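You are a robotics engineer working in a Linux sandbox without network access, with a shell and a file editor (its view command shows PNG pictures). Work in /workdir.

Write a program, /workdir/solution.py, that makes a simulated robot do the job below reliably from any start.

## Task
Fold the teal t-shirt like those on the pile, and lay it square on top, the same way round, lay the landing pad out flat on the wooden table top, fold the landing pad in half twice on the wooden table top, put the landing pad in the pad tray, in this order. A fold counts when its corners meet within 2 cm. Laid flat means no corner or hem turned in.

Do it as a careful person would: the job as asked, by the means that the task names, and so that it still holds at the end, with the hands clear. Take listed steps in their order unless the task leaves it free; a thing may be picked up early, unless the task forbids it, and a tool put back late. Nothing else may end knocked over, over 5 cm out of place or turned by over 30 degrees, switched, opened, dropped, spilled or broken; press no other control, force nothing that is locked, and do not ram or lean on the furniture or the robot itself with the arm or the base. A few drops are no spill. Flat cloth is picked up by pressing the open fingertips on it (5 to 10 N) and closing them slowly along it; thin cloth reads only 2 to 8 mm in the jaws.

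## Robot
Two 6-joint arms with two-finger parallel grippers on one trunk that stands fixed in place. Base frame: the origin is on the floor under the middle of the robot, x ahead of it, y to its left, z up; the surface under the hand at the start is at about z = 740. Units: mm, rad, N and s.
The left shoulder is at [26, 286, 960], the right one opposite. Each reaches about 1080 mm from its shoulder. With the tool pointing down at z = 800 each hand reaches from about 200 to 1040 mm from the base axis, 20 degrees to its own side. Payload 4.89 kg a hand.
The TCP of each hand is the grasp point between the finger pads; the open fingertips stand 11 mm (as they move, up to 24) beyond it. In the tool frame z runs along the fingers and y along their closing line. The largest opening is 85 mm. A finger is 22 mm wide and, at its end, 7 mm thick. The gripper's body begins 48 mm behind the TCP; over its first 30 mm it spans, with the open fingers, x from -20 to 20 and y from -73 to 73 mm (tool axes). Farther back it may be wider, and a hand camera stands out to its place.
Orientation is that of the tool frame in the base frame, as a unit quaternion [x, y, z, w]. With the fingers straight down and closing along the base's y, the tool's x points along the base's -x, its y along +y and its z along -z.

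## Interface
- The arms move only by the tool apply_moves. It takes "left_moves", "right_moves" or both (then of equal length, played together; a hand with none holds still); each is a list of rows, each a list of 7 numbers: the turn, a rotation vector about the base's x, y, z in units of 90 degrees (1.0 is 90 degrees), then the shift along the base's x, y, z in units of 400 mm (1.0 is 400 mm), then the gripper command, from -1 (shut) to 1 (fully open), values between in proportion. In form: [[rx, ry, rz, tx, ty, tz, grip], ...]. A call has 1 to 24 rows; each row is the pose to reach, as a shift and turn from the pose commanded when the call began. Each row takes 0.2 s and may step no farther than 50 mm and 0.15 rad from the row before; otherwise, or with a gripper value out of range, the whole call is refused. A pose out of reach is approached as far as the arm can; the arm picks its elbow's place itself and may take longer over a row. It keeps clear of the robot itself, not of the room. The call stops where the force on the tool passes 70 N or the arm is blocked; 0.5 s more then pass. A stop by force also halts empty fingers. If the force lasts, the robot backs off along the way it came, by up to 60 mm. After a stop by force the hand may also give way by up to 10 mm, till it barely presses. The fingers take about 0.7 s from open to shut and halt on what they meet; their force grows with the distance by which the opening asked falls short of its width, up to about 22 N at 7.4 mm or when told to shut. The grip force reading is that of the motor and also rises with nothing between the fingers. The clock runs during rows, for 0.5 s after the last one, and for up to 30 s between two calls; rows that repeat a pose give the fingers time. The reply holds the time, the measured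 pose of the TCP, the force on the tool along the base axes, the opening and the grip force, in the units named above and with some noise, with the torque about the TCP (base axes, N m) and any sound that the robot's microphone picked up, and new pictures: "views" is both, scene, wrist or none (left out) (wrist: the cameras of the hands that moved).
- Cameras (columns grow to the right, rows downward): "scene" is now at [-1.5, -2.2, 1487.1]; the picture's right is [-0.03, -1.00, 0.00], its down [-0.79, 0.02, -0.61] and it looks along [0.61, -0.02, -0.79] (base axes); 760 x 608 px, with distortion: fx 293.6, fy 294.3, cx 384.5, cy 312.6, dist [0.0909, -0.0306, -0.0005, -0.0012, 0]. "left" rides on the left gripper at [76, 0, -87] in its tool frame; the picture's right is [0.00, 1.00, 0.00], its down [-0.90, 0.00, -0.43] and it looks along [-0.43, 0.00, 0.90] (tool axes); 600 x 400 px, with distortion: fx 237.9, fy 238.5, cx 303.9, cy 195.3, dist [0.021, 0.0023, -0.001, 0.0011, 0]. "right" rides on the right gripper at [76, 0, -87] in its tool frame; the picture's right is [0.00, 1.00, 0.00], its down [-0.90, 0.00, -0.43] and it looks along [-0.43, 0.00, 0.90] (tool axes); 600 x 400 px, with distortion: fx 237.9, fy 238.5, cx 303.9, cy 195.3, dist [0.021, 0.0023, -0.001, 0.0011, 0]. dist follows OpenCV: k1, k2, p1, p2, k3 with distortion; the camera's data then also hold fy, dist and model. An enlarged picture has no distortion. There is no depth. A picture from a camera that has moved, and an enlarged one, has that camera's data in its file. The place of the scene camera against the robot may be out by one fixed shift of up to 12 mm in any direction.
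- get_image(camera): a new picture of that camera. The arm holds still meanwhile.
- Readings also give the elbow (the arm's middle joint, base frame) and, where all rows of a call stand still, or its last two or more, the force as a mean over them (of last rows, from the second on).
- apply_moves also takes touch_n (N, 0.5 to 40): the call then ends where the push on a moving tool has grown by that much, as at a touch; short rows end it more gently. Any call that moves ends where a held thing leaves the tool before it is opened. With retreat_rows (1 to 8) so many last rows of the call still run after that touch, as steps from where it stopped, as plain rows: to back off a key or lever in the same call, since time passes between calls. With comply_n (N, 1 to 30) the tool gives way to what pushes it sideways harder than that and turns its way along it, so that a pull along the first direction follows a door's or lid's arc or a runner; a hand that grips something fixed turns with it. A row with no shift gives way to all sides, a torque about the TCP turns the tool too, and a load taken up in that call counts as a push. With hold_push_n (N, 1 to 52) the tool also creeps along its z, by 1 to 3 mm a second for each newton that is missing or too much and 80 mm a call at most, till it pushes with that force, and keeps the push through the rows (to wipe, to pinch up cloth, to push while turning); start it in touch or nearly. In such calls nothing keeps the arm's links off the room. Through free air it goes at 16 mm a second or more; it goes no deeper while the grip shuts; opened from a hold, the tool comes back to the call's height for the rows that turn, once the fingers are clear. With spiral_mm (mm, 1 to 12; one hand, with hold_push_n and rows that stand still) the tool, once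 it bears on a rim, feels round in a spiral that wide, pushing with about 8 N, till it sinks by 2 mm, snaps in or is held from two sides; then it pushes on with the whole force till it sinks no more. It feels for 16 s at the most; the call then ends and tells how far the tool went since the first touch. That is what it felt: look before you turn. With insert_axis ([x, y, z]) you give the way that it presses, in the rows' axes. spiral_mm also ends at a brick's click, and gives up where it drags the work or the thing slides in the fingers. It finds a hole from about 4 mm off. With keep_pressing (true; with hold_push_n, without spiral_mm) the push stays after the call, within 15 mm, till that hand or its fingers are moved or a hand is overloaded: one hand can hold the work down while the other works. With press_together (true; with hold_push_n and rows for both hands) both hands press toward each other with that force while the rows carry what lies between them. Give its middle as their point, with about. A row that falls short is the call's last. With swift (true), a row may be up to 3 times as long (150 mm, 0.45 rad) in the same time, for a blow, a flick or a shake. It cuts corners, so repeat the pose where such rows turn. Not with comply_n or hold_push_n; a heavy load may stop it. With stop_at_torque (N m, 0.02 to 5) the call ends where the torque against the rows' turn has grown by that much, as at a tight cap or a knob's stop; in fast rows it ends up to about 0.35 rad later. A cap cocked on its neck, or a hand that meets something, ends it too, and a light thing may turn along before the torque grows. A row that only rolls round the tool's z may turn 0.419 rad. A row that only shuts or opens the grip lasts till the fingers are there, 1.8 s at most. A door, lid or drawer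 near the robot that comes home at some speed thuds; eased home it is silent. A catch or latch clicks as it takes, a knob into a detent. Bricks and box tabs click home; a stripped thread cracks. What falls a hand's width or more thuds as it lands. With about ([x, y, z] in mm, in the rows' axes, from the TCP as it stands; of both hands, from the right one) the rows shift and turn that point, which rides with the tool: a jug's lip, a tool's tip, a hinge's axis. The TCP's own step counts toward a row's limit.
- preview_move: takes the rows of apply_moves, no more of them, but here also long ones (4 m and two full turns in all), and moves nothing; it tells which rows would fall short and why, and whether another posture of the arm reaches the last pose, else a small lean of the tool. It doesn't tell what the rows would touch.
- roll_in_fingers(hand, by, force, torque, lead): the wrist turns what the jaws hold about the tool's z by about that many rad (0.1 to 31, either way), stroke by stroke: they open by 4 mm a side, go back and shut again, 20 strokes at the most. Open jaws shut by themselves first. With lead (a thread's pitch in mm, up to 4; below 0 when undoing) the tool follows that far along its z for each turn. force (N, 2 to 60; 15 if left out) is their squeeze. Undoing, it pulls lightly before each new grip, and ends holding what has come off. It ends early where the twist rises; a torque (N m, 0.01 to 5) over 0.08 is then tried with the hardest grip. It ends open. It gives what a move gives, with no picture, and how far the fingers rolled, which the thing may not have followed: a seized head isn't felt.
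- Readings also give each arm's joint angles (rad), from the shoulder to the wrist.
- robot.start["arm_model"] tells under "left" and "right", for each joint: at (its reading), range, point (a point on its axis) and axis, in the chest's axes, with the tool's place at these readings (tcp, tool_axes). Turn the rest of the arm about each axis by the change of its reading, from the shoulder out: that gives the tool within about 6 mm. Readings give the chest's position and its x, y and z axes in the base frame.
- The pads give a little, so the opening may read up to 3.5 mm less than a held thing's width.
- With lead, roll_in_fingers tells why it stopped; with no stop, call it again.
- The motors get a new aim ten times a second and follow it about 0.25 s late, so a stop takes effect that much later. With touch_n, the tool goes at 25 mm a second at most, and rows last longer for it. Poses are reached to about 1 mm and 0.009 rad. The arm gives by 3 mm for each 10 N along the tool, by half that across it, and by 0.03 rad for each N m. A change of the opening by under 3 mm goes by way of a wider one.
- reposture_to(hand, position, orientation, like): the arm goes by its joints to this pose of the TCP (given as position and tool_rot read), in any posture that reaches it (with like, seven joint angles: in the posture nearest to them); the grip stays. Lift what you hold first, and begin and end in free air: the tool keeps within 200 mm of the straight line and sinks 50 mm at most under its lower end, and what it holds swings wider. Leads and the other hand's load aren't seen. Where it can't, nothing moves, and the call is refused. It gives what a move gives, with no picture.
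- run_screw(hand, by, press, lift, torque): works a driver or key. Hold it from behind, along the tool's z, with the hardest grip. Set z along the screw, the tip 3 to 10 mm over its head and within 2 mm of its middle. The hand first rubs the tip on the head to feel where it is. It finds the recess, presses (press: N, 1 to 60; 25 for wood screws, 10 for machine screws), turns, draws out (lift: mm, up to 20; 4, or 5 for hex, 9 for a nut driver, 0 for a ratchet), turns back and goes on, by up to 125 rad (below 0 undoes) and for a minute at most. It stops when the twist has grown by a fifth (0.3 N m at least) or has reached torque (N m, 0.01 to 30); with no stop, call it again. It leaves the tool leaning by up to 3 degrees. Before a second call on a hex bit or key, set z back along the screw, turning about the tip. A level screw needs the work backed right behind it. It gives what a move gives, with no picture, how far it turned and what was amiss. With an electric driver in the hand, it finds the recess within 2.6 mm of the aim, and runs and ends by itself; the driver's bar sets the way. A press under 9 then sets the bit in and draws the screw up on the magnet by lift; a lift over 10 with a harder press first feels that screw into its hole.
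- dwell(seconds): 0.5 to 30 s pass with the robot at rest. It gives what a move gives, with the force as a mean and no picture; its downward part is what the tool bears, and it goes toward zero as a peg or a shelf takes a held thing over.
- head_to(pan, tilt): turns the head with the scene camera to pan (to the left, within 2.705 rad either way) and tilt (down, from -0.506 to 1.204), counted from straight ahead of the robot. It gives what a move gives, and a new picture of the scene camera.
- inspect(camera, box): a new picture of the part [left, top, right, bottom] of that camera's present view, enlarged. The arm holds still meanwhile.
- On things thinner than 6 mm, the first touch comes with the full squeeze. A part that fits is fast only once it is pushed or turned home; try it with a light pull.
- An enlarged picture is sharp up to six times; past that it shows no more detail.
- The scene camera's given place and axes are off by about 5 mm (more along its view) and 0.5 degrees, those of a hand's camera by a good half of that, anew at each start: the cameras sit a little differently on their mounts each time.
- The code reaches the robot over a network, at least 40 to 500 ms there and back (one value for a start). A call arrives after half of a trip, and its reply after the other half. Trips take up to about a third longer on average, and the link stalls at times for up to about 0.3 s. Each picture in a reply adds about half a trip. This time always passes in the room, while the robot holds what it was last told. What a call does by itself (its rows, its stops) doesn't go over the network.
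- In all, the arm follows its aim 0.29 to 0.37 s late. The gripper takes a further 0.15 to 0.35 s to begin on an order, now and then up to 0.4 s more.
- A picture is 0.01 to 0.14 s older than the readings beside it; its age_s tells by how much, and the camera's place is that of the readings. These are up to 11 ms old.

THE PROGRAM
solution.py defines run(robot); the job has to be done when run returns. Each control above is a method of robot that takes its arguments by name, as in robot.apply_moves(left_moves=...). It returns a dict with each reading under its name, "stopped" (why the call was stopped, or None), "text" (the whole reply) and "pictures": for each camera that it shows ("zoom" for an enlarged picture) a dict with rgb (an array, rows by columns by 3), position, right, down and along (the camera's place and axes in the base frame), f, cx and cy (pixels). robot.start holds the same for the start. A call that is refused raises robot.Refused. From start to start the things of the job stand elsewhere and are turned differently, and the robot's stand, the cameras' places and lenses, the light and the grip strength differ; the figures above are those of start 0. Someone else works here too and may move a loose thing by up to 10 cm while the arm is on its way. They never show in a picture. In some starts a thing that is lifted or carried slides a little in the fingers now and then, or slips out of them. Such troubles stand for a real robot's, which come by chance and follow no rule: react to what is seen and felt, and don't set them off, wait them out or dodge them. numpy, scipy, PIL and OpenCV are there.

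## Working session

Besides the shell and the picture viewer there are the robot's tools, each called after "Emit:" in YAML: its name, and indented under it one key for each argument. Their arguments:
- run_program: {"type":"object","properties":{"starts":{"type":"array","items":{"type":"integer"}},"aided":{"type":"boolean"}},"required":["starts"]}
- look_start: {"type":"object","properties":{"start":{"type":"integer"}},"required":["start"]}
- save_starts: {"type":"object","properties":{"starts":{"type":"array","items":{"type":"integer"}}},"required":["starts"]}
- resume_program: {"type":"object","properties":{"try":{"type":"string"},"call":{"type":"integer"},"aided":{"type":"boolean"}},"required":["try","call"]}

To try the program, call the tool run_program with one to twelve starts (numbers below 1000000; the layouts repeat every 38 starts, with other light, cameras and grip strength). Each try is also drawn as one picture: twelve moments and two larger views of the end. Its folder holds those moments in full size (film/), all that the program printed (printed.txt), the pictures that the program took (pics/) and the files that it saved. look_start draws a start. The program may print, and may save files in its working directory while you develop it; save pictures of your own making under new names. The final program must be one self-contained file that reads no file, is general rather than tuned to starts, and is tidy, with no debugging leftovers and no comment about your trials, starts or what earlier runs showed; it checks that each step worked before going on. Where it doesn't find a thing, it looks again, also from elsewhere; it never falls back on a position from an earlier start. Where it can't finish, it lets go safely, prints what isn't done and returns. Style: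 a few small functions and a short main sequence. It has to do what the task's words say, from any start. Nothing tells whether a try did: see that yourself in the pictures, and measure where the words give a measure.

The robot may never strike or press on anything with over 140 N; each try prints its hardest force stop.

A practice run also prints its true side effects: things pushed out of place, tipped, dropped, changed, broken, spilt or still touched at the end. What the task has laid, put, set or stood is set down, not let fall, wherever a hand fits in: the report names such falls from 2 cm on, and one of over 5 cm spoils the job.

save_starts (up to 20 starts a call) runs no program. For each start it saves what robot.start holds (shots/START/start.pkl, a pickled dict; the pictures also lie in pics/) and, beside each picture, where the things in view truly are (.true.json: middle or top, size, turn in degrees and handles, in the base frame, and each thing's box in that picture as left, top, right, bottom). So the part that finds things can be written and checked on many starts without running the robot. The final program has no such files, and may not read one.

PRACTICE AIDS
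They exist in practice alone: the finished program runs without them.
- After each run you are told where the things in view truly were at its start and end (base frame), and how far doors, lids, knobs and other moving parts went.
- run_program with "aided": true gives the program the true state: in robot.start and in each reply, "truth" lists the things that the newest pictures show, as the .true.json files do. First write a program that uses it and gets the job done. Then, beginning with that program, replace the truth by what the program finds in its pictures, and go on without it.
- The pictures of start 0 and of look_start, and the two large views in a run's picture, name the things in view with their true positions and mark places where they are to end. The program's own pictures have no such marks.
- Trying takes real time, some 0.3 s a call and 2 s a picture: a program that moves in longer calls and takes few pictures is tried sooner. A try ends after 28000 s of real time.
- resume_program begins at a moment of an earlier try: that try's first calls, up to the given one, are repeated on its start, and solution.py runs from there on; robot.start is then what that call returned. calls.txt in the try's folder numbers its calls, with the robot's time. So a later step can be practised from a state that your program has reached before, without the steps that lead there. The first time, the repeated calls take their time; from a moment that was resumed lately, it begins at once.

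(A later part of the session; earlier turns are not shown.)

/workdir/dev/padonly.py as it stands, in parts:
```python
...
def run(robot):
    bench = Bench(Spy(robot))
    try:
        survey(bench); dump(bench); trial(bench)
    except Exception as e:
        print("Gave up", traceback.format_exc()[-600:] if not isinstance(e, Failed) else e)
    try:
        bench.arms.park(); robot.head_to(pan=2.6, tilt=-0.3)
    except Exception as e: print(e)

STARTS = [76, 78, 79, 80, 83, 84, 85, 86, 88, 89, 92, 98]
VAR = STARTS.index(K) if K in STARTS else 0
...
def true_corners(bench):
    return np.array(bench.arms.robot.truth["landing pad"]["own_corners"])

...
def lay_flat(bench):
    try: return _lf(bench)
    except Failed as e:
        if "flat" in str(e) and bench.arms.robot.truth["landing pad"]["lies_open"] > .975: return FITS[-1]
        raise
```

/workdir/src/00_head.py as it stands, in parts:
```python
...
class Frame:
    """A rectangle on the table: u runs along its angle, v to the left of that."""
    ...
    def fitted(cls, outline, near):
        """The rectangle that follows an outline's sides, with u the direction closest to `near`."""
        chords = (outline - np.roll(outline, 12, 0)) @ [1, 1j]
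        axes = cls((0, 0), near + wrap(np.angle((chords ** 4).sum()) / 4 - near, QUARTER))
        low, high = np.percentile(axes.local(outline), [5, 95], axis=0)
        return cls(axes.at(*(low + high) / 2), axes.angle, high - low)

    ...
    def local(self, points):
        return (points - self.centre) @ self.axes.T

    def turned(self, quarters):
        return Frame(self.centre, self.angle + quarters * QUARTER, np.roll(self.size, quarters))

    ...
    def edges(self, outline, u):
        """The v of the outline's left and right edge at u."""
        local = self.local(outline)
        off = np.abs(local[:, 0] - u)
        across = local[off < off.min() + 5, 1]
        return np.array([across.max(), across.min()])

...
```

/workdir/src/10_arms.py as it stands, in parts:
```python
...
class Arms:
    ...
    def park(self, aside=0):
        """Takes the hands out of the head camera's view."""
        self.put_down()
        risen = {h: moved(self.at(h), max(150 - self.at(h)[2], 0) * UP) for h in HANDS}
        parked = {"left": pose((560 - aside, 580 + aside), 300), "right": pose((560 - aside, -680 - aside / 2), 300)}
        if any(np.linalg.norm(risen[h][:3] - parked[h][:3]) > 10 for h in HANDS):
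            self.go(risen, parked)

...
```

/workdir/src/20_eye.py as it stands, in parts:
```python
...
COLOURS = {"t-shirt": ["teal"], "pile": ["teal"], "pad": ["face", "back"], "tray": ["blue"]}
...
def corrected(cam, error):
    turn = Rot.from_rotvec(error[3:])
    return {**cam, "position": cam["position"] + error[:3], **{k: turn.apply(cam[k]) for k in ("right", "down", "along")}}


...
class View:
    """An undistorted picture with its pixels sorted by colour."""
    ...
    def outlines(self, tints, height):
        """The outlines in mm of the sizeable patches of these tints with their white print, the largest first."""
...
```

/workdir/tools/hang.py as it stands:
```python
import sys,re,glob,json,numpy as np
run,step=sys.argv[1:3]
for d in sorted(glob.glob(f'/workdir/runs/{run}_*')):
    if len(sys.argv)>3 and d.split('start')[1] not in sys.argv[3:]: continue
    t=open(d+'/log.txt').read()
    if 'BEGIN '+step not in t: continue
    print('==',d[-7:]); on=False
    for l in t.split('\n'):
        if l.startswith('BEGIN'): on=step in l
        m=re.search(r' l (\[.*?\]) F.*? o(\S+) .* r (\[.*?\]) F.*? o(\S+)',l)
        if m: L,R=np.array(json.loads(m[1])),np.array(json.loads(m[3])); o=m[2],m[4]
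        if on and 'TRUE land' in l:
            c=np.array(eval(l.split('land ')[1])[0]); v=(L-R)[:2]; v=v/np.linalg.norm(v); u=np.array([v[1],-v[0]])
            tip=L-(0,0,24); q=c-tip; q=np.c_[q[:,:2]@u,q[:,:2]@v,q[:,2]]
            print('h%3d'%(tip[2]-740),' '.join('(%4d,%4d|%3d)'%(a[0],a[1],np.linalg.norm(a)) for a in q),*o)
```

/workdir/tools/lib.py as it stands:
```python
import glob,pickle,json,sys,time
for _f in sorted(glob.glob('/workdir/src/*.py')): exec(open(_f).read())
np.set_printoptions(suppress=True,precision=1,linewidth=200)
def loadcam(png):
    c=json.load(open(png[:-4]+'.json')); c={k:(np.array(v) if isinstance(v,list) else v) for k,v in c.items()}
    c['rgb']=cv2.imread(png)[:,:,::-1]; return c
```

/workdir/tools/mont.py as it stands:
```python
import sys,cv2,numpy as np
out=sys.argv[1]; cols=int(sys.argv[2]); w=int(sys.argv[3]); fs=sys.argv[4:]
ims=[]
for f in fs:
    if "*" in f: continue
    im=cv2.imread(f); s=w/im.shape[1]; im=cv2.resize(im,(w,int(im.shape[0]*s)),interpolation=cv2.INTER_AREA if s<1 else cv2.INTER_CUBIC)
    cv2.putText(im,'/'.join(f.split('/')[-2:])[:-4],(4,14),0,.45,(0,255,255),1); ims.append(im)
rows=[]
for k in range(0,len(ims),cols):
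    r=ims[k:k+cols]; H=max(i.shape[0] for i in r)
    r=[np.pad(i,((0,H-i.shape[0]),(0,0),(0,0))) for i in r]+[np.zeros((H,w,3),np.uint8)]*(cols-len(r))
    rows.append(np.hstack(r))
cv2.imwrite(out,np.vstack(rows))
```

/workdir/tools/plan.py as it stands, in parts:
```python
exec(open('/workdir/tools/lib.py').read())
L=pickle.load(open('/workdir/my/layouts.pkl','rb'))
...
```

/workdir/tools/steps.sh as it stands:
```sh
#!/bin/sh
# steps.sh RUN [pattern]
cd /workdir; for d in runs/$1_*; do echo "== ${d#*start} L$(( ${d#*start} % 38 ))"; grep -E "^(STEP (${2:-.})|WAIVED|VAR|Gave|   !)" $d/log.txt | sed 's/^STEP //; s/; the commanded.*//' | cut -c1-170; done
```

Emit:
run_program:
  starts: [76,78,79,80,83,84,85,86,88,89,92,98]
  aided: true

```text
start 76: the program ran to its end; ended at 190 s after 100 calls; force stops 0; side effects: none; picture: runs/019_start76/film.png
truly, at the start (base frame, mm): teal t-shirt middle [606.0, -300.0, 742.0], its own corners (two of the hem, then the upper outer ends) [[375.0, -133.0, 742.0], [375.0, -466.0, 742.0], [721.0, -552.0, 743.0], [721.0, -47.0, 743.0]], the middle of its top edge [809.0, -300.0, 742.0], 100% lying open; landing pad middle [520.0, 118.0, 741.0], its own corners [[302.0, 285.0, 731.0], [355.0, -93.0, 741.0], [729.0, -44.0, 744.0], [675.0, 334.0, 741.0]], 100% lying open; wooden table top top [705.0, -300.0, 740.0], turned -90.0 degrees; pad tray top [910.0, 336.0, 744.0], turned -171.0 degrees
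truly, at the end (base frame, mm): teal t-shirt middle [553.0, -921.0, 774.0], its own corners (two of the hem, then the upper outer ends) [[483.0, -938.0, 742.0], [450.0, -978.0, 742.0], [533.0, -983.0, 741.0], [541.0, -855.0, 741.0]], the middle of its top edge [622.0, -930.0, 748.0], 19% lying open; landing pad middle [925.0, 356.0, 758.0], its own corners [[843.0, 243.0, 745.0], [877.0, 257.0, 750.0], [894.0, 248.0, 749.0], [883.0, 235.0, 745.0]], 24% lying open; wooden table top top [705.0, -300.0, 740.0], turned -90.0 degrees; pad tray top [910.0, 336.0, 744.0], turned -171.0 degrees; folded teal t-shirt middle [545.0, -704.0, 771.0], turned -89.0 degrees; folded teal t-shirt middle [555.0, -700.0, 750.0], turned -91.0 degrees

start 78: the program ran to its end; ended at 230 s after 101 calls; force stops 0; side effects: none; picture: runs/019_start78/film.png
truly, at the start (base frame, mm): teal t-shirt middle [506.0, -150.0, 742.0], its own corners (two of the hem, then the upper outer ends) [[275.0, 17.0, 742.0], [275.0, -317.0, 742.0], [621.0, -402.0, 743.0], [621.0, 102.0, 743.0]], the middle of its top edge [709.0, -150.0, 742.0], 100% lying open; landing pad middle [399.0, 246.0, 740.0], its own corners [[210.0, 445.0, 731.0], [207.0, 63.0, 728.0], [581.0, 54.0, 747.0], [586.0, 435.0, 741.0]], 100% lying open; wooden table top top [605.0, -150.0, 740.0], turned -90.0 degrees; pad tray top [803.0, 288.0, 744.0], turned -163.0 degrees; pad tray middle [803.0, 288.0, 757.0], turned -163.0 degrees; folded teal t-shirt middle [445.0, -555.0, 771.0], turned -89.0 degrees; folded teal t-shirt middle [455.0, -551.0, 750.0], turned -91.0 degrees
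truly, at the end (base frame, mm): teal t-shirt middle [442.0, -764.0, 774.0], its own corners (two of the hem, then the upper outer ends) [[368.0, -749.0, 741.0], [392.0, -853.0, 742.0], [446.0, -835.0, 741.0], [453.0, -725.0, 741.0]], the middle of its top edge [474.0, -844.0, 749.0], 19% lying open; landing pad middle [812.0, 285.0, 752.0], its own corners [[686.0, 360.0, 745.0], [707.0, 326.0, 751.0], [699.0, 318.0, 749.0], [688.0, 324.0, 747.0]], 27% lying open; wooden table top top [605.0, -150.0, 740.0], turned -90.0 degrees; pad tray top [803.0, 288.0, 744.0], turned -163.0 degrees; folded teal t-shirt middle [445.0, -555.0, 771.0], turned -89.0 degrees; folded teal t-shirt middle [455.0, -551.0, 750.0], turned -91.0 degrees

start 79: the program ran to its end; ended at 211 s after 100 calls; force stops 0; side effects: none; picture: runs/019_start79/film.png
truly, at the start (base frame, mm): teal t-shirt middle [606.0, -150.0, 742.0], its own corners (two of the hem, then the upper outer ends) [[375.0, 17.0, 742.0], [375.0, -316.0, 742.0], [721.0, -402.0, 743.0], [721.0, 102.0, 743.0]], the middle of its top edge [809.0, -150.0, 742.0], 100% lying open; landing pad middle [483.0, 261.0, 739.0], its own corners [[313.0, 435.0, 686.0], [313.0, 56.0, 731.0], [686.0, 92.0, 748.0], [644.0, 471.0, 741.0]], 100% lying open; wooden table top top [705.0, -150.0, 740.0], turned -90.0 degrees; pad tray top [868.0, 253.0, 744.0], turned 1.0 degrees; pad tray middle [868.0, 253.0, 757.0], turned 1.0 degrees; folded teal t-shirt middle [545.0, -555.0, 771.0], turned -89.0 degrees; folded teal t-shirt middle [555.0, -551.0, 750.0], turned -91.0 degrees
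truly, at the end (base frame, mm): teal t-shirt middle [538.0, -780.0, 776.0], its own corners (two of the hem, then the upper outer ends) [[465.0, -759.0, 742.0], [457.0, -846.0, 742.0], [555.0, -871.0, 741.0], [532.0, -778.0, 741.0]], the middle of its top edge [559.0, -742.0, 742.0], 20% lying open; landing pad middle [896.0, 263.0, 756.0], its own corners [[784.0, 198.0, 745.0], [781.0, 203.0, 746.0], [864.0, 131.0, 748.0], [874.0, 140.0, 746.0]], 27% lying open; wooden table top top [705.0, -150.0, 740.0], turned -90.0 degrees; pad tray top [868.0, 253.0, 744.0], turned 1.0 degrees; folded teal t-shirt middle [545.0, -555.0, 771.0], turned -89.0 degrees

start 80: the program ran to its end; ended at 225 s after 111 calls; force stops 0; side effects: none; picture: runs/019_start80/film.png
truly, at the start (base frame, mm): teal t-shirt middle [606.0, -300.0, 742.0], its own corners (two of the hem, then the upper outer ends) [[375.0, -133.0, 742.0], [375.0, -466.0, 742.0], [721.0, -552.0, 743.0], [721.0, -47.0, 742.0]], the middle of its top edge [809.0, -300.0, 742.0], 100% lying open; landing pad middle [531.0, 105.0, 741.0], its own corners [[324.0, 289.0, 741.0], [350.0, -92.0, 741.0], [727.0, -72.0, 746.0], [702.0, 308.0, 741.0]], 100% lying open; wooden table top top [705.0, -300.0, 740.0], turned -90.0 degrees; pad tray top [895.0, 173.0, 744.0], turned -64.0 degrees; pad tray middle [895.0, 173.0, 757.0], turned -64.0 degrees; folded teal t-shirt middle [545.0, -704.0, 771.0], turned -89.0 degrees; folded teal t-shirt middle [555.0, -700.0, 750.0], turned -91.0 degrees
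truly, at the end (base frame, mm): teal t-shirt middle [548.0, -926.0, 775.0], its own corners (two of the hem, then the upper outer ends) [[454.0, -899.0, 741.0], [482.0, -984.0, 742.0], [534.0, -975.0, 741.0], [560.0, -839.0, 741.0]], the middle of its top edge [578.0, -991.0, 743.0], 19% lying open; landing pad middle [929.0, 163.0, 757.0], its own corners [[808.0, 221.0, 745.0], [816.0, 183.0, 751.0], [813.0, 180.0, 749.0], [812.0, 191.0, 747.0]], 22% lying open; wooden table top top [705.0, -300.0, 740.0], turned -90.0 degrees; pad tray top [895.0, 173.0, 744.0], turned -64.0 degrees; folded teal t-shirt middle [545.0, -704.0, 771.0], turned -89.0 degrees; folded teal t-shirt middle [555.0, -700.0, 750.0], turned -91.0 degrees

start 83: the program ran to its end; ended at 200 s after 101 calls; force stops 0; side effects: none; picture: runs/019_start83/film.png
truly, at the start (base frame, mm): teal t-shirt middle [556.0, -200.0, 742.0], its own corners (two of the hem, then the upper outer ends) [[325.0, -33.0, 742.0], [325.0, -366.0, 742.0], [671.0, -452.0, 743.0], [671.0, 52.0, 743.0]], the middle of its top edge [759.0, -200.0, 742.0], 100% lying open; landing pad middle [432.0, 218.0, 739.0], its own corners [[259.0, 431.0, 727.0], [267.0, 52.0, 686.0], [598.0, 13.0, 749.0], [631.0, 393.0, 741.0]], 99% lying open; wooden table top top [655.0, -200.0, 740.0], turned -90.0 degrees; pad tray top [787.0, 396.0, 744.0], turned 6.0 degrees; pad tray middle [787.0, 396.0, 757.0], turned 6.0 degrees
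truly, at the end (base frame, mm): teal t-shirt middle [490.0, -828.0, 777.0], its own corners (two of the hem, then the upper outer ends) [[426.0, -804.0, 742.0], [406.0, -903.0, 741.0], [505.0, -927.0, 741.0], [491.0, -810.0, 741.0]], the middle of its top edge [508.0, -771.0, 742.0], 19% lying open; landing pad middle [794.0, 411.0, 753.0], its own corners [[675.0, 323.0, 745.0], [729.0, 316.0, 751.0], [725.0, 315.0, 749.0], [719.0, 315.0, 747.0]], 26% lying open; wooden table top top [655.0, -200.0, 740.0], turned -90.0 degrees; pad tray top [787.0, 396.0, 744.0], turned 6.0 degrees; folded teal t-shirt middle [495.0, -605.0, 771.0], turned -89.0 degrees; folded teal t-shirt middle [505.0, -601.0, 750.0], turned -91.0 degrees; pad tray middle [787.0, 396.0, 757.0], turned 6.0 degrees

start 84: the program ran to its end; ended at 197 s after 101 calls; force stops 0; side effects: none; picture: runs/019_start84/film.png
truly, at the start (base frame, mm): teal t-shirt middle [506.0, -250.0, 742.0], its own corners (two of the hem, then the upper outer ends) [[275.0, -83.0, 742.0], [275.0, -416.0, 742.0], [621.0, -502.0, 743.0], [621.0, 2.0, 743.0]], the middle of its top edge [709.0, -250.0, 742.0], 100% lying open; landing pad middle [379.0, 159.0, 738.0], its own corners [[212.0, 336.0, 685.0], [209.0, -44.0, 726.0], [580.0, -13.0, 748.0], [543.0, 367.0, 741.0]], 98% lying open; wooden table top top [605.0, -250.0, 740.0], turned -90.0 degrees; pad tray top [732.0, 375.0, 744.0], turned -18.0 degrees; pad tray middle [732.0, 375.0, 757.0], turned -18.0 degrees
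truly, at the end (base frame, mm): teal t-shirt middle [484.0, -863.0, 776.0], its own corners (two of the hem, then the upper outer ends) [[433.0, -833.0, 741.0], [401.0, -906.0, 742.0], [502.0, -948.0, 741.0], [467.0, -831.0, 741.0]], the middle of its top edge [526.0, -900.0, 742.0], 19% lying open; landing pad middle [748.0, 377.0, 754.0], its own corners [[644.0, 304.0, 745.0], [651.0, 309.0, 751.0], [632.0, 311.0, 746.0], [652.0, 306.0, 747.0]], 26% lying open; wooden table top top [605.0, -250.0, 740.0], turned -90.0 degrees; pad tray top [732.0, 375.0, 744.0], turned -18.0 degrees; folded teal t-shirt middle [445.0, -655.0, 771.0], turned -89.0 degrees; folded teal t-shirt middle [455.0, -651.0, 750.0], turned -91.0 degrees; pad tray middle [732.0, 375.0, 757.0], turned -18.0 degrees

start 85: the program ran to its end; ended at 200 s after 104 calls; force stops 0; side effects: none; picture: runs/019_start85/film.png
truly, at the start (base frame, mm): teal t-shirt middle [556.0, -200.0, 742.0], its own corners (two of the hem, then the upper outer ends) [[325.0, -33.0, 742.0], [325.0, -367.0, 742.0], [671.0, -452.0, 743.0], [671.0, 52.0, 743.0]], the middle of its top edge [759.0, -200.0, 742.0], 100% lying open; landing pad middle [457.0, 218.0, 740.0], its own corners [[319.0, 458.0, 741.0], [259.0, 90.0, 690.0], [587.0, -12.0, 747.0], [684.0, 356.0, 741.0]], 100% lying open; wooden table top top [655.0, -200.0, 740.0], turned -90.0 degrees; pad tray top [830.0, 377.0, 744.0], turned 174.0 degrees; pad tray middle [830.0, 377.0, 757.0], turned 174.0 degrees
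truly, at the end (base frame, mm): teal t-shirt middle [484.0, -814.0, 771.0], its own corners (two of the hem, then the upper outer ends) [[430.0, -845.0, 742.0], [407.0, -895.0, 742.0], [488.0, -915.0, 741.0], [476.0, -792.0, 741.0]], the middle of its top edge [537.0, -756.0, 745.0], 22% lying open; landing pad middle [860.0, 389.0, 758.0], its own corners [[728.0, 346.0, 745.0], [755.0, 330.0, 746.0], [805.0, 251.0, 777.0], [866.0, 501.0, 750.0]], 28% lying open; wooden table top top [655.0, -200.0, 740.0], turned -90.0 degrees; pad tray top [830.0, 377.0, 744.0], turned 174.0 degrees; folded teal t-shirt middle [495.0, -605.0, 771.0], turned -89.0 degrees; folded teal t-shirt middle [505.0, -601.0, 750.0], turned -91.0 degrees

start 86: the program ran to its end; ended at 196 s after 102 calls; force stops 0; side effects: none; picture: runs/019_start86/film.png
truly, at the start (base frame, mm): teal t-shirt middle [606.0, -100.0, 742.0], its own corners (two of the hem, then the upper outer ends) [[375.0, 67.0, 742.0], [375.0, -266.0, 742.0], [721.0, -352.0, 743.0], [721.0, 152.0, 743.0]], the middle of its top edge [809.0, -100.0, 742.0], 100% lying open; landing pad middle [505.0, 331.0, 741.0], its own corners [[309.0, 525.0, 733.0], [315.0, 143.0, 738.0], [692.0, 144.0, 749.0], [686.0, 526.0, 741.0]], 100% lying open; wooden table top top [705.0, -100.0, 740.0], turned -90.0 degrees; pad tray top [856.0, 327.0, 744.0], turned -1.0 degrees; folded teal t-shirt middle [545.0, -505.0, 771.0], turned -89.0 degrees; folded teal t-shirt middle [555.0, -501.0, 750.0], turned -91.0 degrees; pad tray middle [856.0, 327.0, 757.0], turned -1.0 degrees
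truly, at the end (base frame, mm): teal t-shirt middle [545.0, -711.0, 775.0], its own corners (two of the hem, then the upper outer ends) [[485.0, -727.0, 742.0], [476.0, -781.0, 742.0], [552.0, -785.0, 741.0], [517.0, -679.0, 741.0]], the middle of its top edge [661.0, -709.0, 749.0], 20% lying open; landing pad middle [867.0, 335.0, 753.0], its own corners [[774.0, 225.0, 745.0], [800.0, 246.0, 750.0], [812.0, 227.0, 748.0], [803.0, 223.0, 746.0]], 26% lying open; wooden table top top [705.0, -100.0, 740.0], turned -90.0 degrees; pad tray top [856.0, 327.0, 744.0], turned -1.0 degrees; folded teal t-shirt middle [545.0, -505.0, 771.0], turned -89.0 degrees; folded teal t-shirt middle [555.0, -501.0, 750.0], turned -91.0 degrees

start 88: the program ran to its end; ended at 191 s after 99 calls; force stops 0; side effects: none; picture: runs/019_start88/film.png
truly, at the start (base frame, mm): teal t-shirt middle [656.0, -200.0, 742.0], its own corners (two of the hem, then the upper outer ends) [[425.0, -33.0, 742.0], [425.0, -367.0, 742.0], [771.0, -452.0, 743.0], [771.0, 52.0, 743.0]], the middle of its top edge [859.0, -200.0, 742.0], 100% lying open; landing pad middle [559.0, 209.0, 741.0], its own corners [[356.0, 395.0, 732.0], [376.0, 14.0, 741.0], [754.0, 30.0, 752.0], [732.0, 410.0, 741.0]], 100% lying open; wooden table top top [755.0, -200.0, 740.0], turned -90.0 degrees; pad tray top [894.0, 444.0, 744.0], turned -5.0 degrees; pad tray middle [894.0, 444.0, 757.0], turned -5.0 degrees; folded teal t-shirt middle [595.0, -605.0, 771.0], turned -89.0 degrees; folded teal t-shirt middle [605.0, -601.0, 750.0], turned -91.0 degrees
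truly, at the end (base frame, mm): teal t-shirt middle [602.0, -822.0, 778.0], its own corners (two of the hem, then the upper outer ends) [[536.0, -833.0, 741.0], [520.0, -882.0, 742.0], [590.0, -897.0, 741.0], [569.0, -803.0, 741.0]], the middle of its top edge [687.0, -866.0, 742.0], 19% lying open; landing pad middle [906.0, 466.0, 753.0], its own corners [[806.0, 376.0, 745.0], [828.0, 377.0, 751.0], [816.0, 373.0, 746.0], [838.0, 369.0, 747.0]], 25% lying open; wooden table top top [755.0, -200.0, 740.0], turned -90.0 degrees; pad tray top [894.0, 444.0, 744.0], turned -5.0 degrees; folded teal t-shirt middle [595.0, -605.0, 771.0], turned -89.0 degrees

start 89: the program ran to its end; ended at 201 s after 102 calls; force stops 0; side effects: none; picture: runs/019_start89/film.png
truly, at the start (base frame, mm): teal t-shirt middle [656.0, -150.0, 742.0], its own corners (two of the hem, then the upper outer ends) [[425.0, 17.0, 742.0], [425.0, -316.0, 742.0], [771.0, -402.0, 743.0], [771.0, 102.0, 743.0]], the middle of its top edge [859.0, -150.0, 742.0], 100% lying open; landing pad middle [537.0, 264.0, 739.0], its own corners [[363.0, 434.0, 687.0], [367.0, 57.0, 738.0], [742.0, 98.0, 748.0], [695.0, 477.0, 741.0]], 100% lying open; wooden table top top [755.0, -150.0, 740.0], turned -90.0 degrees; pad tray top [918.0, 357.0, 744.0], turned -106.0 degrees; folded teal t-shirt middle [595.0, -555.0, 771.0], turned -89.0 degrees; folded teal t-shirt middle [605.0, -551.0, 750.0], turned -91.0 degrees
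truly, at the end (base frame, mm): teal t-shirt middle [605.0, -796.0, 767.0], its own corners (two of the hem, then the upper outer ends) [[505.0, -697.0, 743.0], [528.0, -801.0, 742.0], [597.0, -814.0, 741.0], [572.0, -725.0, 741.0]], the middle of its top edge [679.0, -814.0, 743.0], 22% lying open; landing pad middle [940.0, 369.0, 756.0], its own corners [[830.0, 295.0, 745.0], [825.0, 333.0, 747.0], [847.0, 288.0, 751.0], [861.0, 284.0, 747.0]], 24% lying open; wooden table top top [755.0, -150.0, 740.0], turned -90.0 degrees; pad tray top [918.0, 357.0, 744.0], turned -105.0 degrees; folded teal t-shirt middle [595.0, -555.0, 771.0], turned -89.0 degrees

start 92: the program ran to its end; ended at 194 s after 101 calls; force stops 0; side effects: none; picture: runs/019_start92/film.png
truly, at the start (base frame, mm): teal t-shirt middle [606.0, -200.0, 742.0], its own corners (two of the hem, then the upper outer ends) [[375.0, -33.0, 742.0], [375.0, -366.0, 742.0], [721.0, -452.0, 743.0], [721.0, 52.0, 743.0]], the middle of its top edge [809.0, -200.0, 742.0], 100% lying open; landing pad middle [511.0, 218.0, 741.0], its own corners [[309.0, 405.0, 733.0], [327.0, 24.0, 741.0], [705.0, 38.0, 751.0], [685.0, 418.0, 741.0]], 100% lying open; wooden table top top [705.0, -200.0, 740.0], turned -90.0 degrees; pad tray top [870.0, 402.0, 744.0], turned 13.0 degrees
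truly, at the end (base frame, mm): teal t-shirt middle [540.0, -817.0, 767.0], its own corners (two of the hem, then the upper outer ends) [[471.0, -846.0, 741.0], [449.0, -922.0, 742.0], [526.0, -897.0, 741.0], [523.0, -783.0, 741.0]], the middle of its top edge [594.0, -821.0, 741.0], 23% lying open; landing pad middle [877.0, 401.0, 753.0], its own corners [[758.0, 473.0, 745.0], [768.0, 442.0, 751.0], [764.0, 431.0, 748.0], [759.0, 435.0, 747.0]], 25% lying open; wooden table top top [705.0, -200.0, 740.0], turned -90.0 degrees; pad tray top [870.0, 402.0, 744.0], turned 13.0 degrees; folded teal t-shirt middle [545.0, -605.0, 771.0], turned -89.0 degrees

start 98: the program ran to its end; ended at 181 s after 99 calls; force stops 0; side effects: none; picture: runs/019_start98/film.png
truly, at the start (base frame, mm): teal t-shirt middle [656.0, -250.0, 742.0], its own corners (two of the hem, then the upper outer ends) [[425.0, -83.0, 742.0], [425.0, -416.0, 742.0], [771.0, -502.0, 743.0], [771.0, 3.0, 743.0]], the middle of its top edge [859.0, -250.0, 742.0], 100% lying open; landing pad middle [545.0, 165.0, 739.0], its own corners [[396.0, 399.0, 741.0], [366.0, 26.0, 683.0], [683.0, -58.0, 753.0], [764.0, 313.0, 741.0]], 100% lying open; wooden table top top [755.0, -250.0, 740.0], turned -90.0 degrees; pad tray top [905.0, 350.0, 744.0], turned 34.0 degrees; pad tray middle [905.0, 350.0, 757.0], turned 34.0 degrees; folded teal t-shirt middle [595.0, -654.0, 771.0], turned -89.0 degrees; folded teal t-shirt middle [605.0, -650.0, 750.0], turned -91.0 degrees
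truly, at the end (base frame, mm): teal t-shirt middle [592.0, -869.0, 770.0], its own corners (two of the hem, then the upper outer ends) [[542.0, -876.0, 742.0], [524.0, -903.0, 742.0], [602.0, -963.0, 741.0], [560.0, -831.0, 741.0]], the middle of its top edge [703.0, -892.0, 750.0], 21% lying open; landing pad middle [916.0, 336.0, 755.0], its own corners [[813.0, 424.0, 745.0], [796.0, 402.0, 745.0], [810.0, 263.0, 774.0], [806.0, 274.0, 746.0]], 30% lying open; wooden table top top [755.0, -250.0, 740.0], turned -90.0 degrees; pad tray top [905.0, 350.0, 744.0], turned 34.0 degrees; folded teal t-shirt middle [595.0, -654.0, 771.0], turned -89.0 degrees; folded teal t-shirt middle [605.0, -650.0, 750.0], turned -91.0 degrees
```

```bash
cd /workdir; tools/steps.sh 019 'fold|put' | sed -E 's/t=[0-9]+ \[[-0-9,]*\] //; s/ ok$//'
```

```text
== 76 L0
VAR right (17, 56) drift 0 drag 50
fold_once -0.73 size [196,387] pairs [-9,10] [-7,6] max 14 top 19 open 0.54
fold_again 1.58 size [185,226] corners [[4,20],[6,1],[-2,-12],[-7,-10]] max 33 top 51 open 0.25
put_in_tray 1.73 size [268,290] corners [[2,31],[11,-4],[-1,-20],[-12,-7]] max 51 top 73 open 0.24
== 78 L2
VAR right (6, 56) drift 0 drag 50
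fold_once -0.72 size [197,386] pairs [-14,8] [-6,5] max 16 top 18 open 0.54
fold_again 0.30 size [197,194] corners [[6,12],[2,3],[-1,-7],[-6,-7]] max 23 top 37 open 0.27
put_in_tray 0.31 size [284,267] corners [[0,29],[10,-9],[0,-15],[-9,-6]] max 44 top 43 open 0.27
== 79 L3
VAR right (8, 78) drift 0 drag 50
fold_once -0.74 size [198,385] pairs [-26,2] [-5,1] max 26 top 25 open 0.53
fold_again 1.69 size [237,221] corners [[25,41],[16,47],[-53,-29],[12,-60]] max 107 top 41 open 0.31
put_in_tray 1.59 size [270,287] corners [[31,41],[36,44],[-38,-38],[-29,-48]] max 112 top 59 open 0.27
== 80 L4
VAR right (17, 56) drift -50 drag 50
fold_once -0.73 size [196,384] pairs [-18,3] [-9,3] max 18 top 32 open 0.52
fold_again 0.36 size [201,200] corners [[20,20],[-10,-7],[-7,-8],[-3,-4]] max 40 top 35 open 0.27
put_in_tray 0.45 size [287,269] corners [[8,26],[-1,-11],[-5,-13],[-1,-2]] max 41 top 54 open 0.22
== 83 L7
VAR right (6, 56) drift -50 drag 50
fold_once -0.72 size [196,386] pairs [-18,7] [-5,5] max 19 top 24 open 0.54
fold_again 1.66 size [189,228] corners [[7,22],[-5,-6],[-2,-8],[-1,-7]] max 32 top 34 open 0.28
put_in_tray 1.68 size [268,285] corners [[10,36],[-3,-17],[-4,-13],[-3,-7]] max 55 top 48 open 0.26
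== 84 L8
VAR right (8, 78) drift -50 drag 50
fold_once -0.72 size [197,388] pairs [-14,9] [-6,8] max 17 top 18 open 0.54
fold_again 1.31 size [193,205] corners [[26,-13],[-10,-3],[-9,16],[-7,-1]] max 45 top 35 open 0.26
put_in_tray 1.25 size [279,280] corners [[-4,0],[3,-5],[-1,13],[1,-7]] max 21 top 44 open 0.26
== 85 L9
VAR right (17, 56) drift 0 drag 130
fold_once -0.74 size [198,386] pairs [-20,7] [-6,0] max 21 top 20 open 0.53
   ! call 67 stopped in row 3 (right hand): the held thing left the tool
fold_again 0.71 size [276,198] corners [[-16,-1],[-32,37],[-112,-41],[160,4]] max 275 top 55 open 0.30
put_in_tray 1.46 size [273,291] corners [[-17,59],[-30,30],[-104,-28],[151,-62]] max 259 top 60 open 0.28
== 86 L10
VAR right (6, 56) drift 0 drag 130
fold_once -0.72 size [196,387] pairs [-13,9] [-6,5] max 16 top 19 open 0.53
fold_again 1.56 size [195,212] corners [[3,14],[8,7],[-5,-11],[-7,-9]] max 27 top 40 open 0.28
put_in_tray 1.56 size [270,287] corners [[-6,23],[16,-3],[-3,-15],[-7,-6]] max 38 top 53 open 0.26
== 88 L12
VAR right (8, 78) drift 0 drag 130
fold_once -0.73 size [198,387] pairs [-15,7] [-8,3] max 16 top 19 open 0.54
fold_again 1.55 size [196,201] corners [[6,6],[-2,-1],[-2,11],[-2,-17]] max 28 top 29 open 0.28
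put_in_tray 1.50 size [275,290] corners [[1,16],[4,-6],[-1,6],[-4,-16]] max 33 top 44 open 0.25
== 89 L13
VAR right (17, 56) drift -50 drag 130
fold_once -0.71 size [197,386] pairs [-15,10] [-7,3] max 18 top 19 open 0.53
fold_again 1.34 size [197,215] corners [[-5,-3],[19,22],[-6,-1],[-8,-18]] max 48 top 42 open 0.26
put_in_tray 1.31 size [274,286] corners [[-8,9],[28,24],[-10,-9],[-10,-24]] max 61 top 61 open 0.24
== 92 L16
VAR right (6, 56) drift -50 drag 130
fold_once -0.73 size [196,386] pairs [-17,7] [-5,3] max 18 top 20 open 0.53
   ! call 74 left hand out of reach, approached as far as the arm can: row 17 (row 17: the arm would meet the robot's body; short by 6.0 mm and 0.017 rad)
fold_again 0.22 size [202,198] corners [[7,20],[2,0],[-3,-11],[-6,-9]] max 32 top 31 open 0.28
put_in_tray 0.24 size [291,268] corners [[2,28],[5,-5],[-2,-14],[-6,-9]] max 43 top 38 open 0.25
== 98 L22
VAR right (8, 78) drift -50 drag 130
fold_once -0.73 size [196,390] pairs [-14,9] [-6,7] max 17 top 19 open 0.53
fold_again 0.60 size [263,226] corners [[55,59],[32,51],[-56,-56],[-31,-54]] max 159 top 33 open 0.34
put_in_tray 0.59 size [297,271] corners [[52,66],[25,57],[-40,-67],[-37,-55]] max 164 top 60 open 0.30
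```

```bash
cd /workdir; python3 - <<'EOF'
s=open('dev/padonly.py').read()
s=s.replace("""    try:
        bench.arms.park(); robot.head_to(pan=2.6, tilt=-0.3)
    except Exception as e: print(e)
""","")
open('dev/padonly.py','w').write(s)
EOF
python3 tools/hang.py 019 fold_again 78 83 86 92;  python3 tools/mont.py my/m.png 4 400 runs/019_start78/*_{fold_once,ridge_left,ridge_right,hang,hang_left,mid_left,fold_again,put_in_tray}.png runs/019_start{86,92}/*_{fold_again,put_in_tray}.png
```

```text
== start78
h  4 ( 170,   8|170) (-163,  -7|163) (-168, -13|169) ( 170,  -8|171) 6.6 3.9
h 56 ( 154,  10|163) (-136,   3|146) (-143,  -2|153) ( 155,  -5|165) 4.3 3.9
h 59 ( 151,  10|161) (-134,   3|145) (-139,  -2|150) ( 152,  -6|163) 4.3 3.9
h214 (  12,   9|170) ( -12,   0|165) (  -9, -11|172) (  -2,  -6|177) 4.3 3.9
h214 (  16,   9|171) (  -8,   0|165) (  -6, -12|172) (   4,  -6|177) 4.3 3.9
h210 (  10,  10|170) (  -9,   0|166) (  -6, -11|173) (   1,  -6|177) 4.3 3.9
h210 (   7,  10|170) (  -8,   0|166) (  -5, -11|173) (   1,  -6|177) 4.3 3.9
h159 (  -4,  11|158) ( -42,   0|163) ( -29, -12|161) ( -13,  -6|158) 4.3 3.9
h 83 (-100,   4|129) (-127,   0|151) (-110, -10|137) ( -96,  -5|126) 4.3 3.9
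h  7 (-175,   3|175) (-178,  -6|178) (-181, -15|182) (-187, -16|188) 5.2 4.6
== start83
h  4 ( 171,  12|171) (-159,   3|159) (-165,  -2|165) ( 173,  -7|173) 3.8 4.3
h 55 ( 153,  16|163) (-145,   0|154) (-151,  -5|160) ( 155,  -3|164) 3.7 3.5
h 60 ( 148,  15|160) (-144,  -4|155) (-150, -10|161) ( 149,  -4|161) 3.7 3.5
h218 (  14,  16|173) ( -18,   1|169) ( -17,  -2|170) (   0,  -2|177) 3.7 3.5
h218 (  -6,  16|172) ( -28,   0|169) ( -19,  -3|171) (  -8,  -3|176) 3.7 3.5
h206 (   6,   8|172) ( -29,  -7|168) ( -18, -12|170) (   0, -12|177) 3.7 3.5
h206 (   2,   7|172) ( -23,  -7|167) ( -21, -13|170) (  -3, -11|177) 3.7 3.5
h206 (   8,   8|172) ( -26,  -7|168) ( -17, -12|170) (   2, -12|177) 3.7 3.5
h160 (  -7,  14|159) ( -39,  -5|164) ( -25,  -8|161) ( -18,  -7|160) 3.7 3.5
h 84 ( -77,  34|118) (-107,  16|135) ( -96,  13|127) ( -90,  13|123) 3.7 3.5
h  9 (-177,  16|178) (-187, -11|188) (-184, -13|185) (-183, -12|184) 4.0 3.8
== start86
h  3 ( 169,   9|170) (-152,   3|152) (-164,  -5|164) ( 170,  -7|170) 5.5 4.1
h 57 ( 153,  16|163) (-138,   4|148) (-150,  -4|160) ( 153,   0|162) 5.5 3.7
h 60 ( 148,  14|159) (-133,   1|144) (-145,  -7|157) ( 150,  -2|161) 5.5 3.7
h214 (  13,   6|172) ( -14,   2|159) ( -10, -14|174) (   0, -11|178) 5.5 3.7
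h214 (  -5,   7|172) ( -19,   1|160) ( -14, -15|175) (  -9, -12|177) 5.5 3.7
h210 (  10,  10|171) ( -10,   4|160) (  -5, -13|174) (   2,  -7|177) 5.5 3.7
h210 (   7,  10|171) ( -15,   4|159) ( -11, -13|174) (  -2,  -8|177) 5.5 3.7
h210 (  12,  10|171) ( -16,   4|159) ( -10, -13|174) (   1,  -7|177) 5.5 3.7
h159 ( -19,  10|159) ( -30,   3|156) ( -40, -14|163) ( -36, -11|162) 5.5 3.7
h 85 (-100,   8|131) (-111,   1|138) (-120, -15|146) (-117, -12|145) 5.5 3.7
h  5 (-181,   5|181) (-176,  -1|176) (-188, -20|189) (-190, -18|191) 6.0 4.0
== start92
h  4 ( 172,   4|172) (-162,  -6|162) (-166, -13|167) ( 172, -12|172) 6.9 3.1
h 56 ( 154,  15|164) (-137,   0|146) (-146,  -8|157) ( 154,  -3|163) 4.0 3.1
h 60 ( 150,  10|162) (-131,   0|143) (-141,  -7|153) ( 151,  -8|162) 4.0 3.1
h214 (   5,  10|170) (  -9,  -2|164) (  -7, -13|171) (  -1,  -9|177) 4.5 3.1
h214 (  -5,  10|170) ( -18,  -3|164) ( -17, -13|171) ( -10,  -9|176) 4.5 3.1
h210 (   6,  12|170) ( -13,   0|164) ( -11, -12|172) (   0,  -7|176) 4.5 3.1
h210 (   8,  12|170) ( -10,   0|164) (  -6, -12|172) (   3,  -7|176) 4.5 3.1
h210 (  11,  12|170) (  -6,   0|164) (  -3, -12|172) (   6,  -7|176) 4.5 3.1
h158 ( -22,  10|158) ( -38,  -2|160) ( -37, -15|161) ( -37, -12|161) 4.5 3.1
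h 84 ( -91,  27|126) (-108,  16|134) (-108,   4|135) (-107,   6|135) 3.8 3.1
h  7 (-172,  14|173) (-175,  -3|175) (-182, -15|183) (-184, -14|185) 4.8 3.5
```

View /workdir/my/m.png

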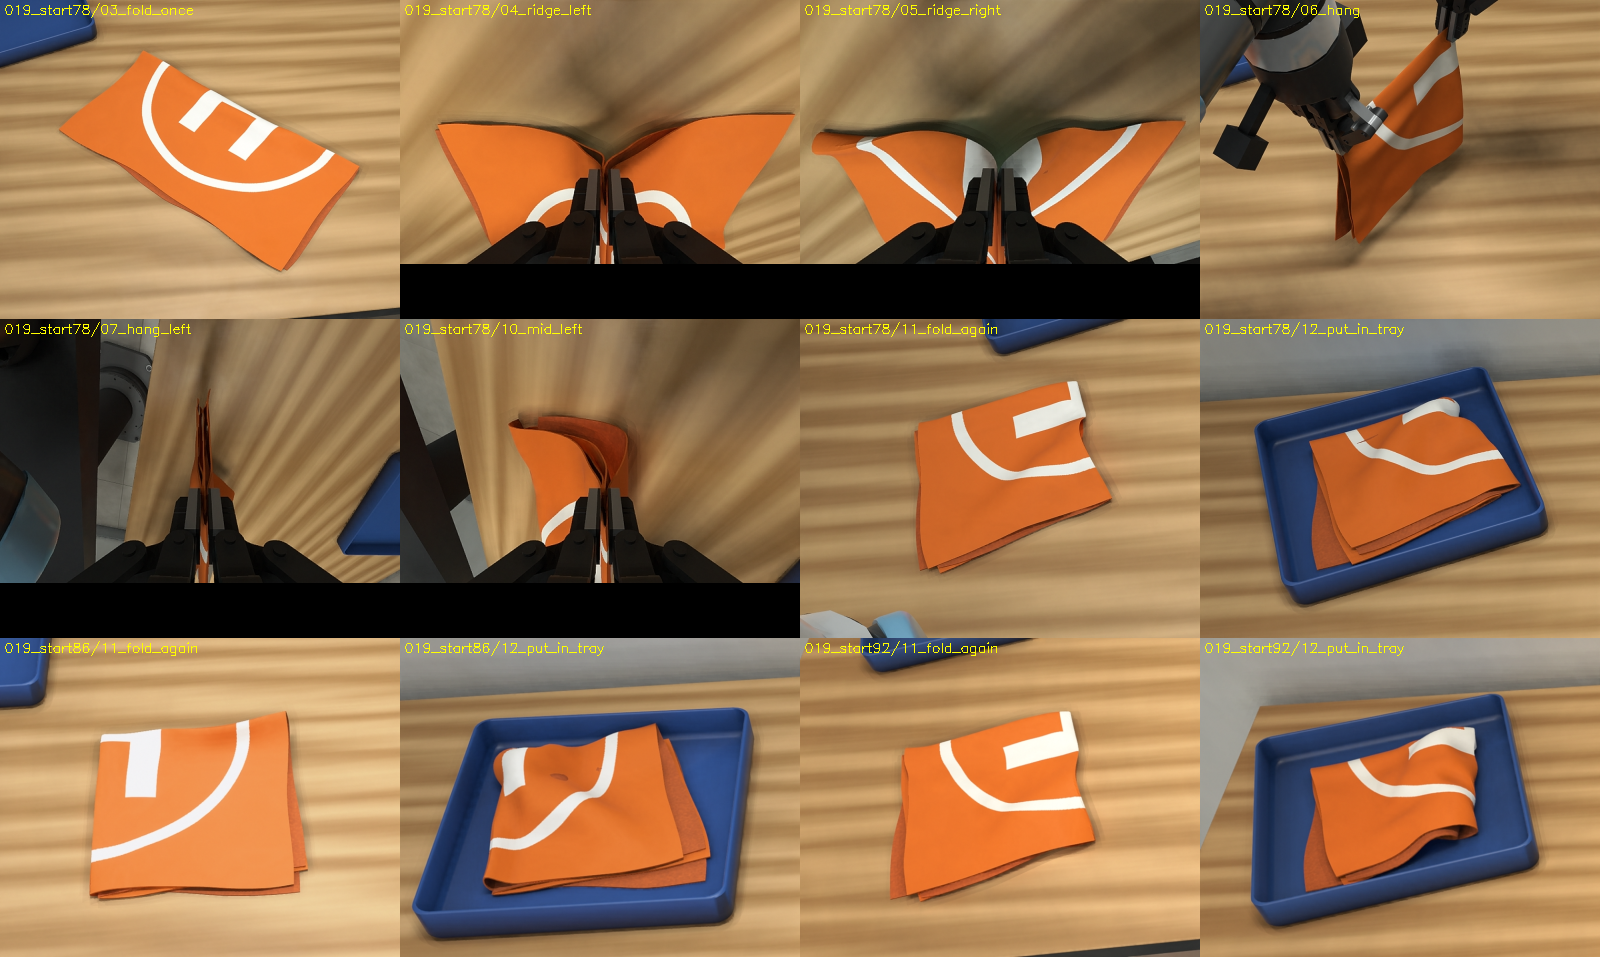

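```bash
cd /workdir; cat >> tools/lib.py <<'EOF'

def loadview(pkl):
    z=pickle.load(open(pkl,'rb')); hand=z['position'][2]<1400
    return View(corrected(z,z['error']*(not hand))), z['truth']
EOF
cat > /tmp/t.py <<'EOF'
exec(open('/workdir/tools/lib.py').read())
for d in sorted(glob.glob('/workdir/runs/019_*')):
    v,t=loadview(sorted(glob.glob(d+'/*lay_flat.pkl'))[-1]); o=v.outlines(COLOURS['pad'],2)[0]; f=Frame.fitted(o,0)
    c=f.local(np.array(t['landing pad']['own_corners'])[:,:2])
    print(d[-2:],np.round(c).astype(int).tolist(),'far/near mid',f.turned(-1).edges(o,0),'left/right mid',f.edges(o,0))
EOF
python3 /tmp/t.py; python3 tools/hang.py 019 fold_once 76 78 79 86
```

```text
76 [[-191, 195], [-187, -184], [191, -186], [184, 193]] far/near mid [ 193.7 -186.6] left/right mid [ 185.  -192.9]
78 [[-192, 194], [-187, -186], [191, -188], [185, 192]] far/near mid [ 194.4 -186.6] left/right mid [ 185.6 -193.4]
79 [[-193, 194], [-188, -188], [190, -188], [185, 193]] far/near mid [ 195.8 -187. ] left/right mid [ 186.6 -194.1]
80 [[-191, 191], [-187, -184], [189, -186], [185, 193]] far/near mid [ 193.3 -185.2] left/right mid [ 187.6 -192.6]
83 [[-193, 195], [-188, -185], [189, -187], [185, 190]] far/near mid [ 194.5 -187.3] left/right mid [ 185.7 -192.2]
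84 [[-192, 195], [-187, -187], [191, -187], [185, 192]] far/near mid [ 193.8 -186.9] left/right mid [ 186.6 -193.8]
85 [[-193, 194], [-187, -187], [190, -185], [182, 193]] far/near mid [ 195.7 -187.3] left/right mid [ 185.7 -193.9]
86 [[-191, 194], [-188, -185], [190, -189], [185, 191]] far/near mid [ 194.8 -186.7] left/right mid [ 185.1 -192.9]
88 [[-193, 194], [-188, -186], [184, -187], [185, 190]] far/near mid [ 195.8 -187.7] left/right mid [ 185.9 -192.9]
89 [[-191, 196], [-188, -185], [190, -185], [184, 193]] far/near mid [ 195.  -186.5] left/right mid [ 185.8 -192.7]
92 [[-191, 195], [-186, -187], [191, -186], [187, 193]] far/near mid [ 193.1 -186. ] left/right mid [ 186.2 -193.9]
98 [[-195, 193], [-189, -186], [189, -188], [180, 192]] far/near mid [ 196. -188.] left/right mid [ 186.  -193.7]
== start76
h  2 (-162,  31|165) (-167,-350|388) ( 164,-359|395) ( 168,  20|169) 2.2 3.3
h 59 (-148,  31|161) (-151,-350|385) ( 147,-357|390) ( 149,  21|161) 2.2 2.8
h 59 (-141,  28|155) (-145,-351|384) ( 145,-358|391) ( 145,  18|158) 2.2 2.8
h213 (  -6,  29|169) ( -19,-349|389) (  -5,-360|397) (   8,   9|171) 2.2 2.8
h153 ( -26,  32|157) ( -27,-348|381) ( -13,-359|390) ( -16,  17|153) 2.2 2.8
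h  9 (-178,  32|182) (-185,-348|394) (-178,-354|397) (-169,  22|171) 2.2 2.8
== start78
h  2 (-165,  30|167) (-166,-352|390) ( 166,-359|396) ( 166,  20|168) 3.0 2.9
h 59 (-145,  30|159) (-148,-351|386) ( 147,-358|391) ( 147,  18|159) 3.0 2.9
h 60 (-141,  29|155) (-145,-353|386) ( 142,-361|392) ( 146,  16|158) 3.0 2.9
h214 (  -6,  29|170) ( -10,-351|390) (  -5,-362|398) (   1,  10|172) 3.0 2.9
h153 ( -36,  27|158) ( -32,-347|380) ( -21,-360|392) ( -23,   6|153) 3.0 2.9
h  7 (-179,  31|182) (-184,-348|394) (-178,-354|396) (-166,  24|168) 3.0 2.9
== start79
h  2 (-164,  31|166) (-168,-352|390) ( 164,-361|396) ( 169,  20|170) 2.9 2.6
h 58 (-144,  29|157) (-146,-352|386) ( 146,-359|391) ( 147,  18|159) 2.9 2.6
h 60 (-141,  26|155) (-139,-356|387) ( 140,-361|392) ( 142,  15|155) 2.9 2.6
h216 ( -10,  29|169) ( -23,-351|391) (  -9,-361|398) (  11,   6|172) 2.9 2.6
h151 ( -40,  27|157) ( -36,-349|382) ( -14,-360|390) (  -8,  12|150) 2.9 2.6
h  7 (-176,  32|179) (-184,-349|395) (-179,-350|393) (-150,  30|153) 2.9 2.6
h  7 (-174,  30|176) (-184,-351|396) (-179,-352|395) (-148,  27|150) 25.6 25.6
== start86
h  2 (-163,  32|167) (-167,-350|387) ( 165,-358|395) ( 168,  22|169) 2.8 3.4
h 59 (-147,  30|161) (-152,-350|386) ( 147,-358|392) ( 149,  20|161) 2.8 3.2
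h 60 (-141,  29|154) (-146,-352|385) ( 145,-360|392) ( 144,  18|156) 2.8 3.2
h214 ( -11,  29|169) ( -12,-350|389) (  -1,-362|399) (  15,   6|172) 2.8 3.2
h152 ( -29,  28|156) ( -25,-350|382) ( -15,-360|391) ( -14,   7|151) 2.8 3.2
h  7 (-179,  31|182) (-183,-349|394) (-178,-355|397) (-166,  23|167) 2.8 3.2
```

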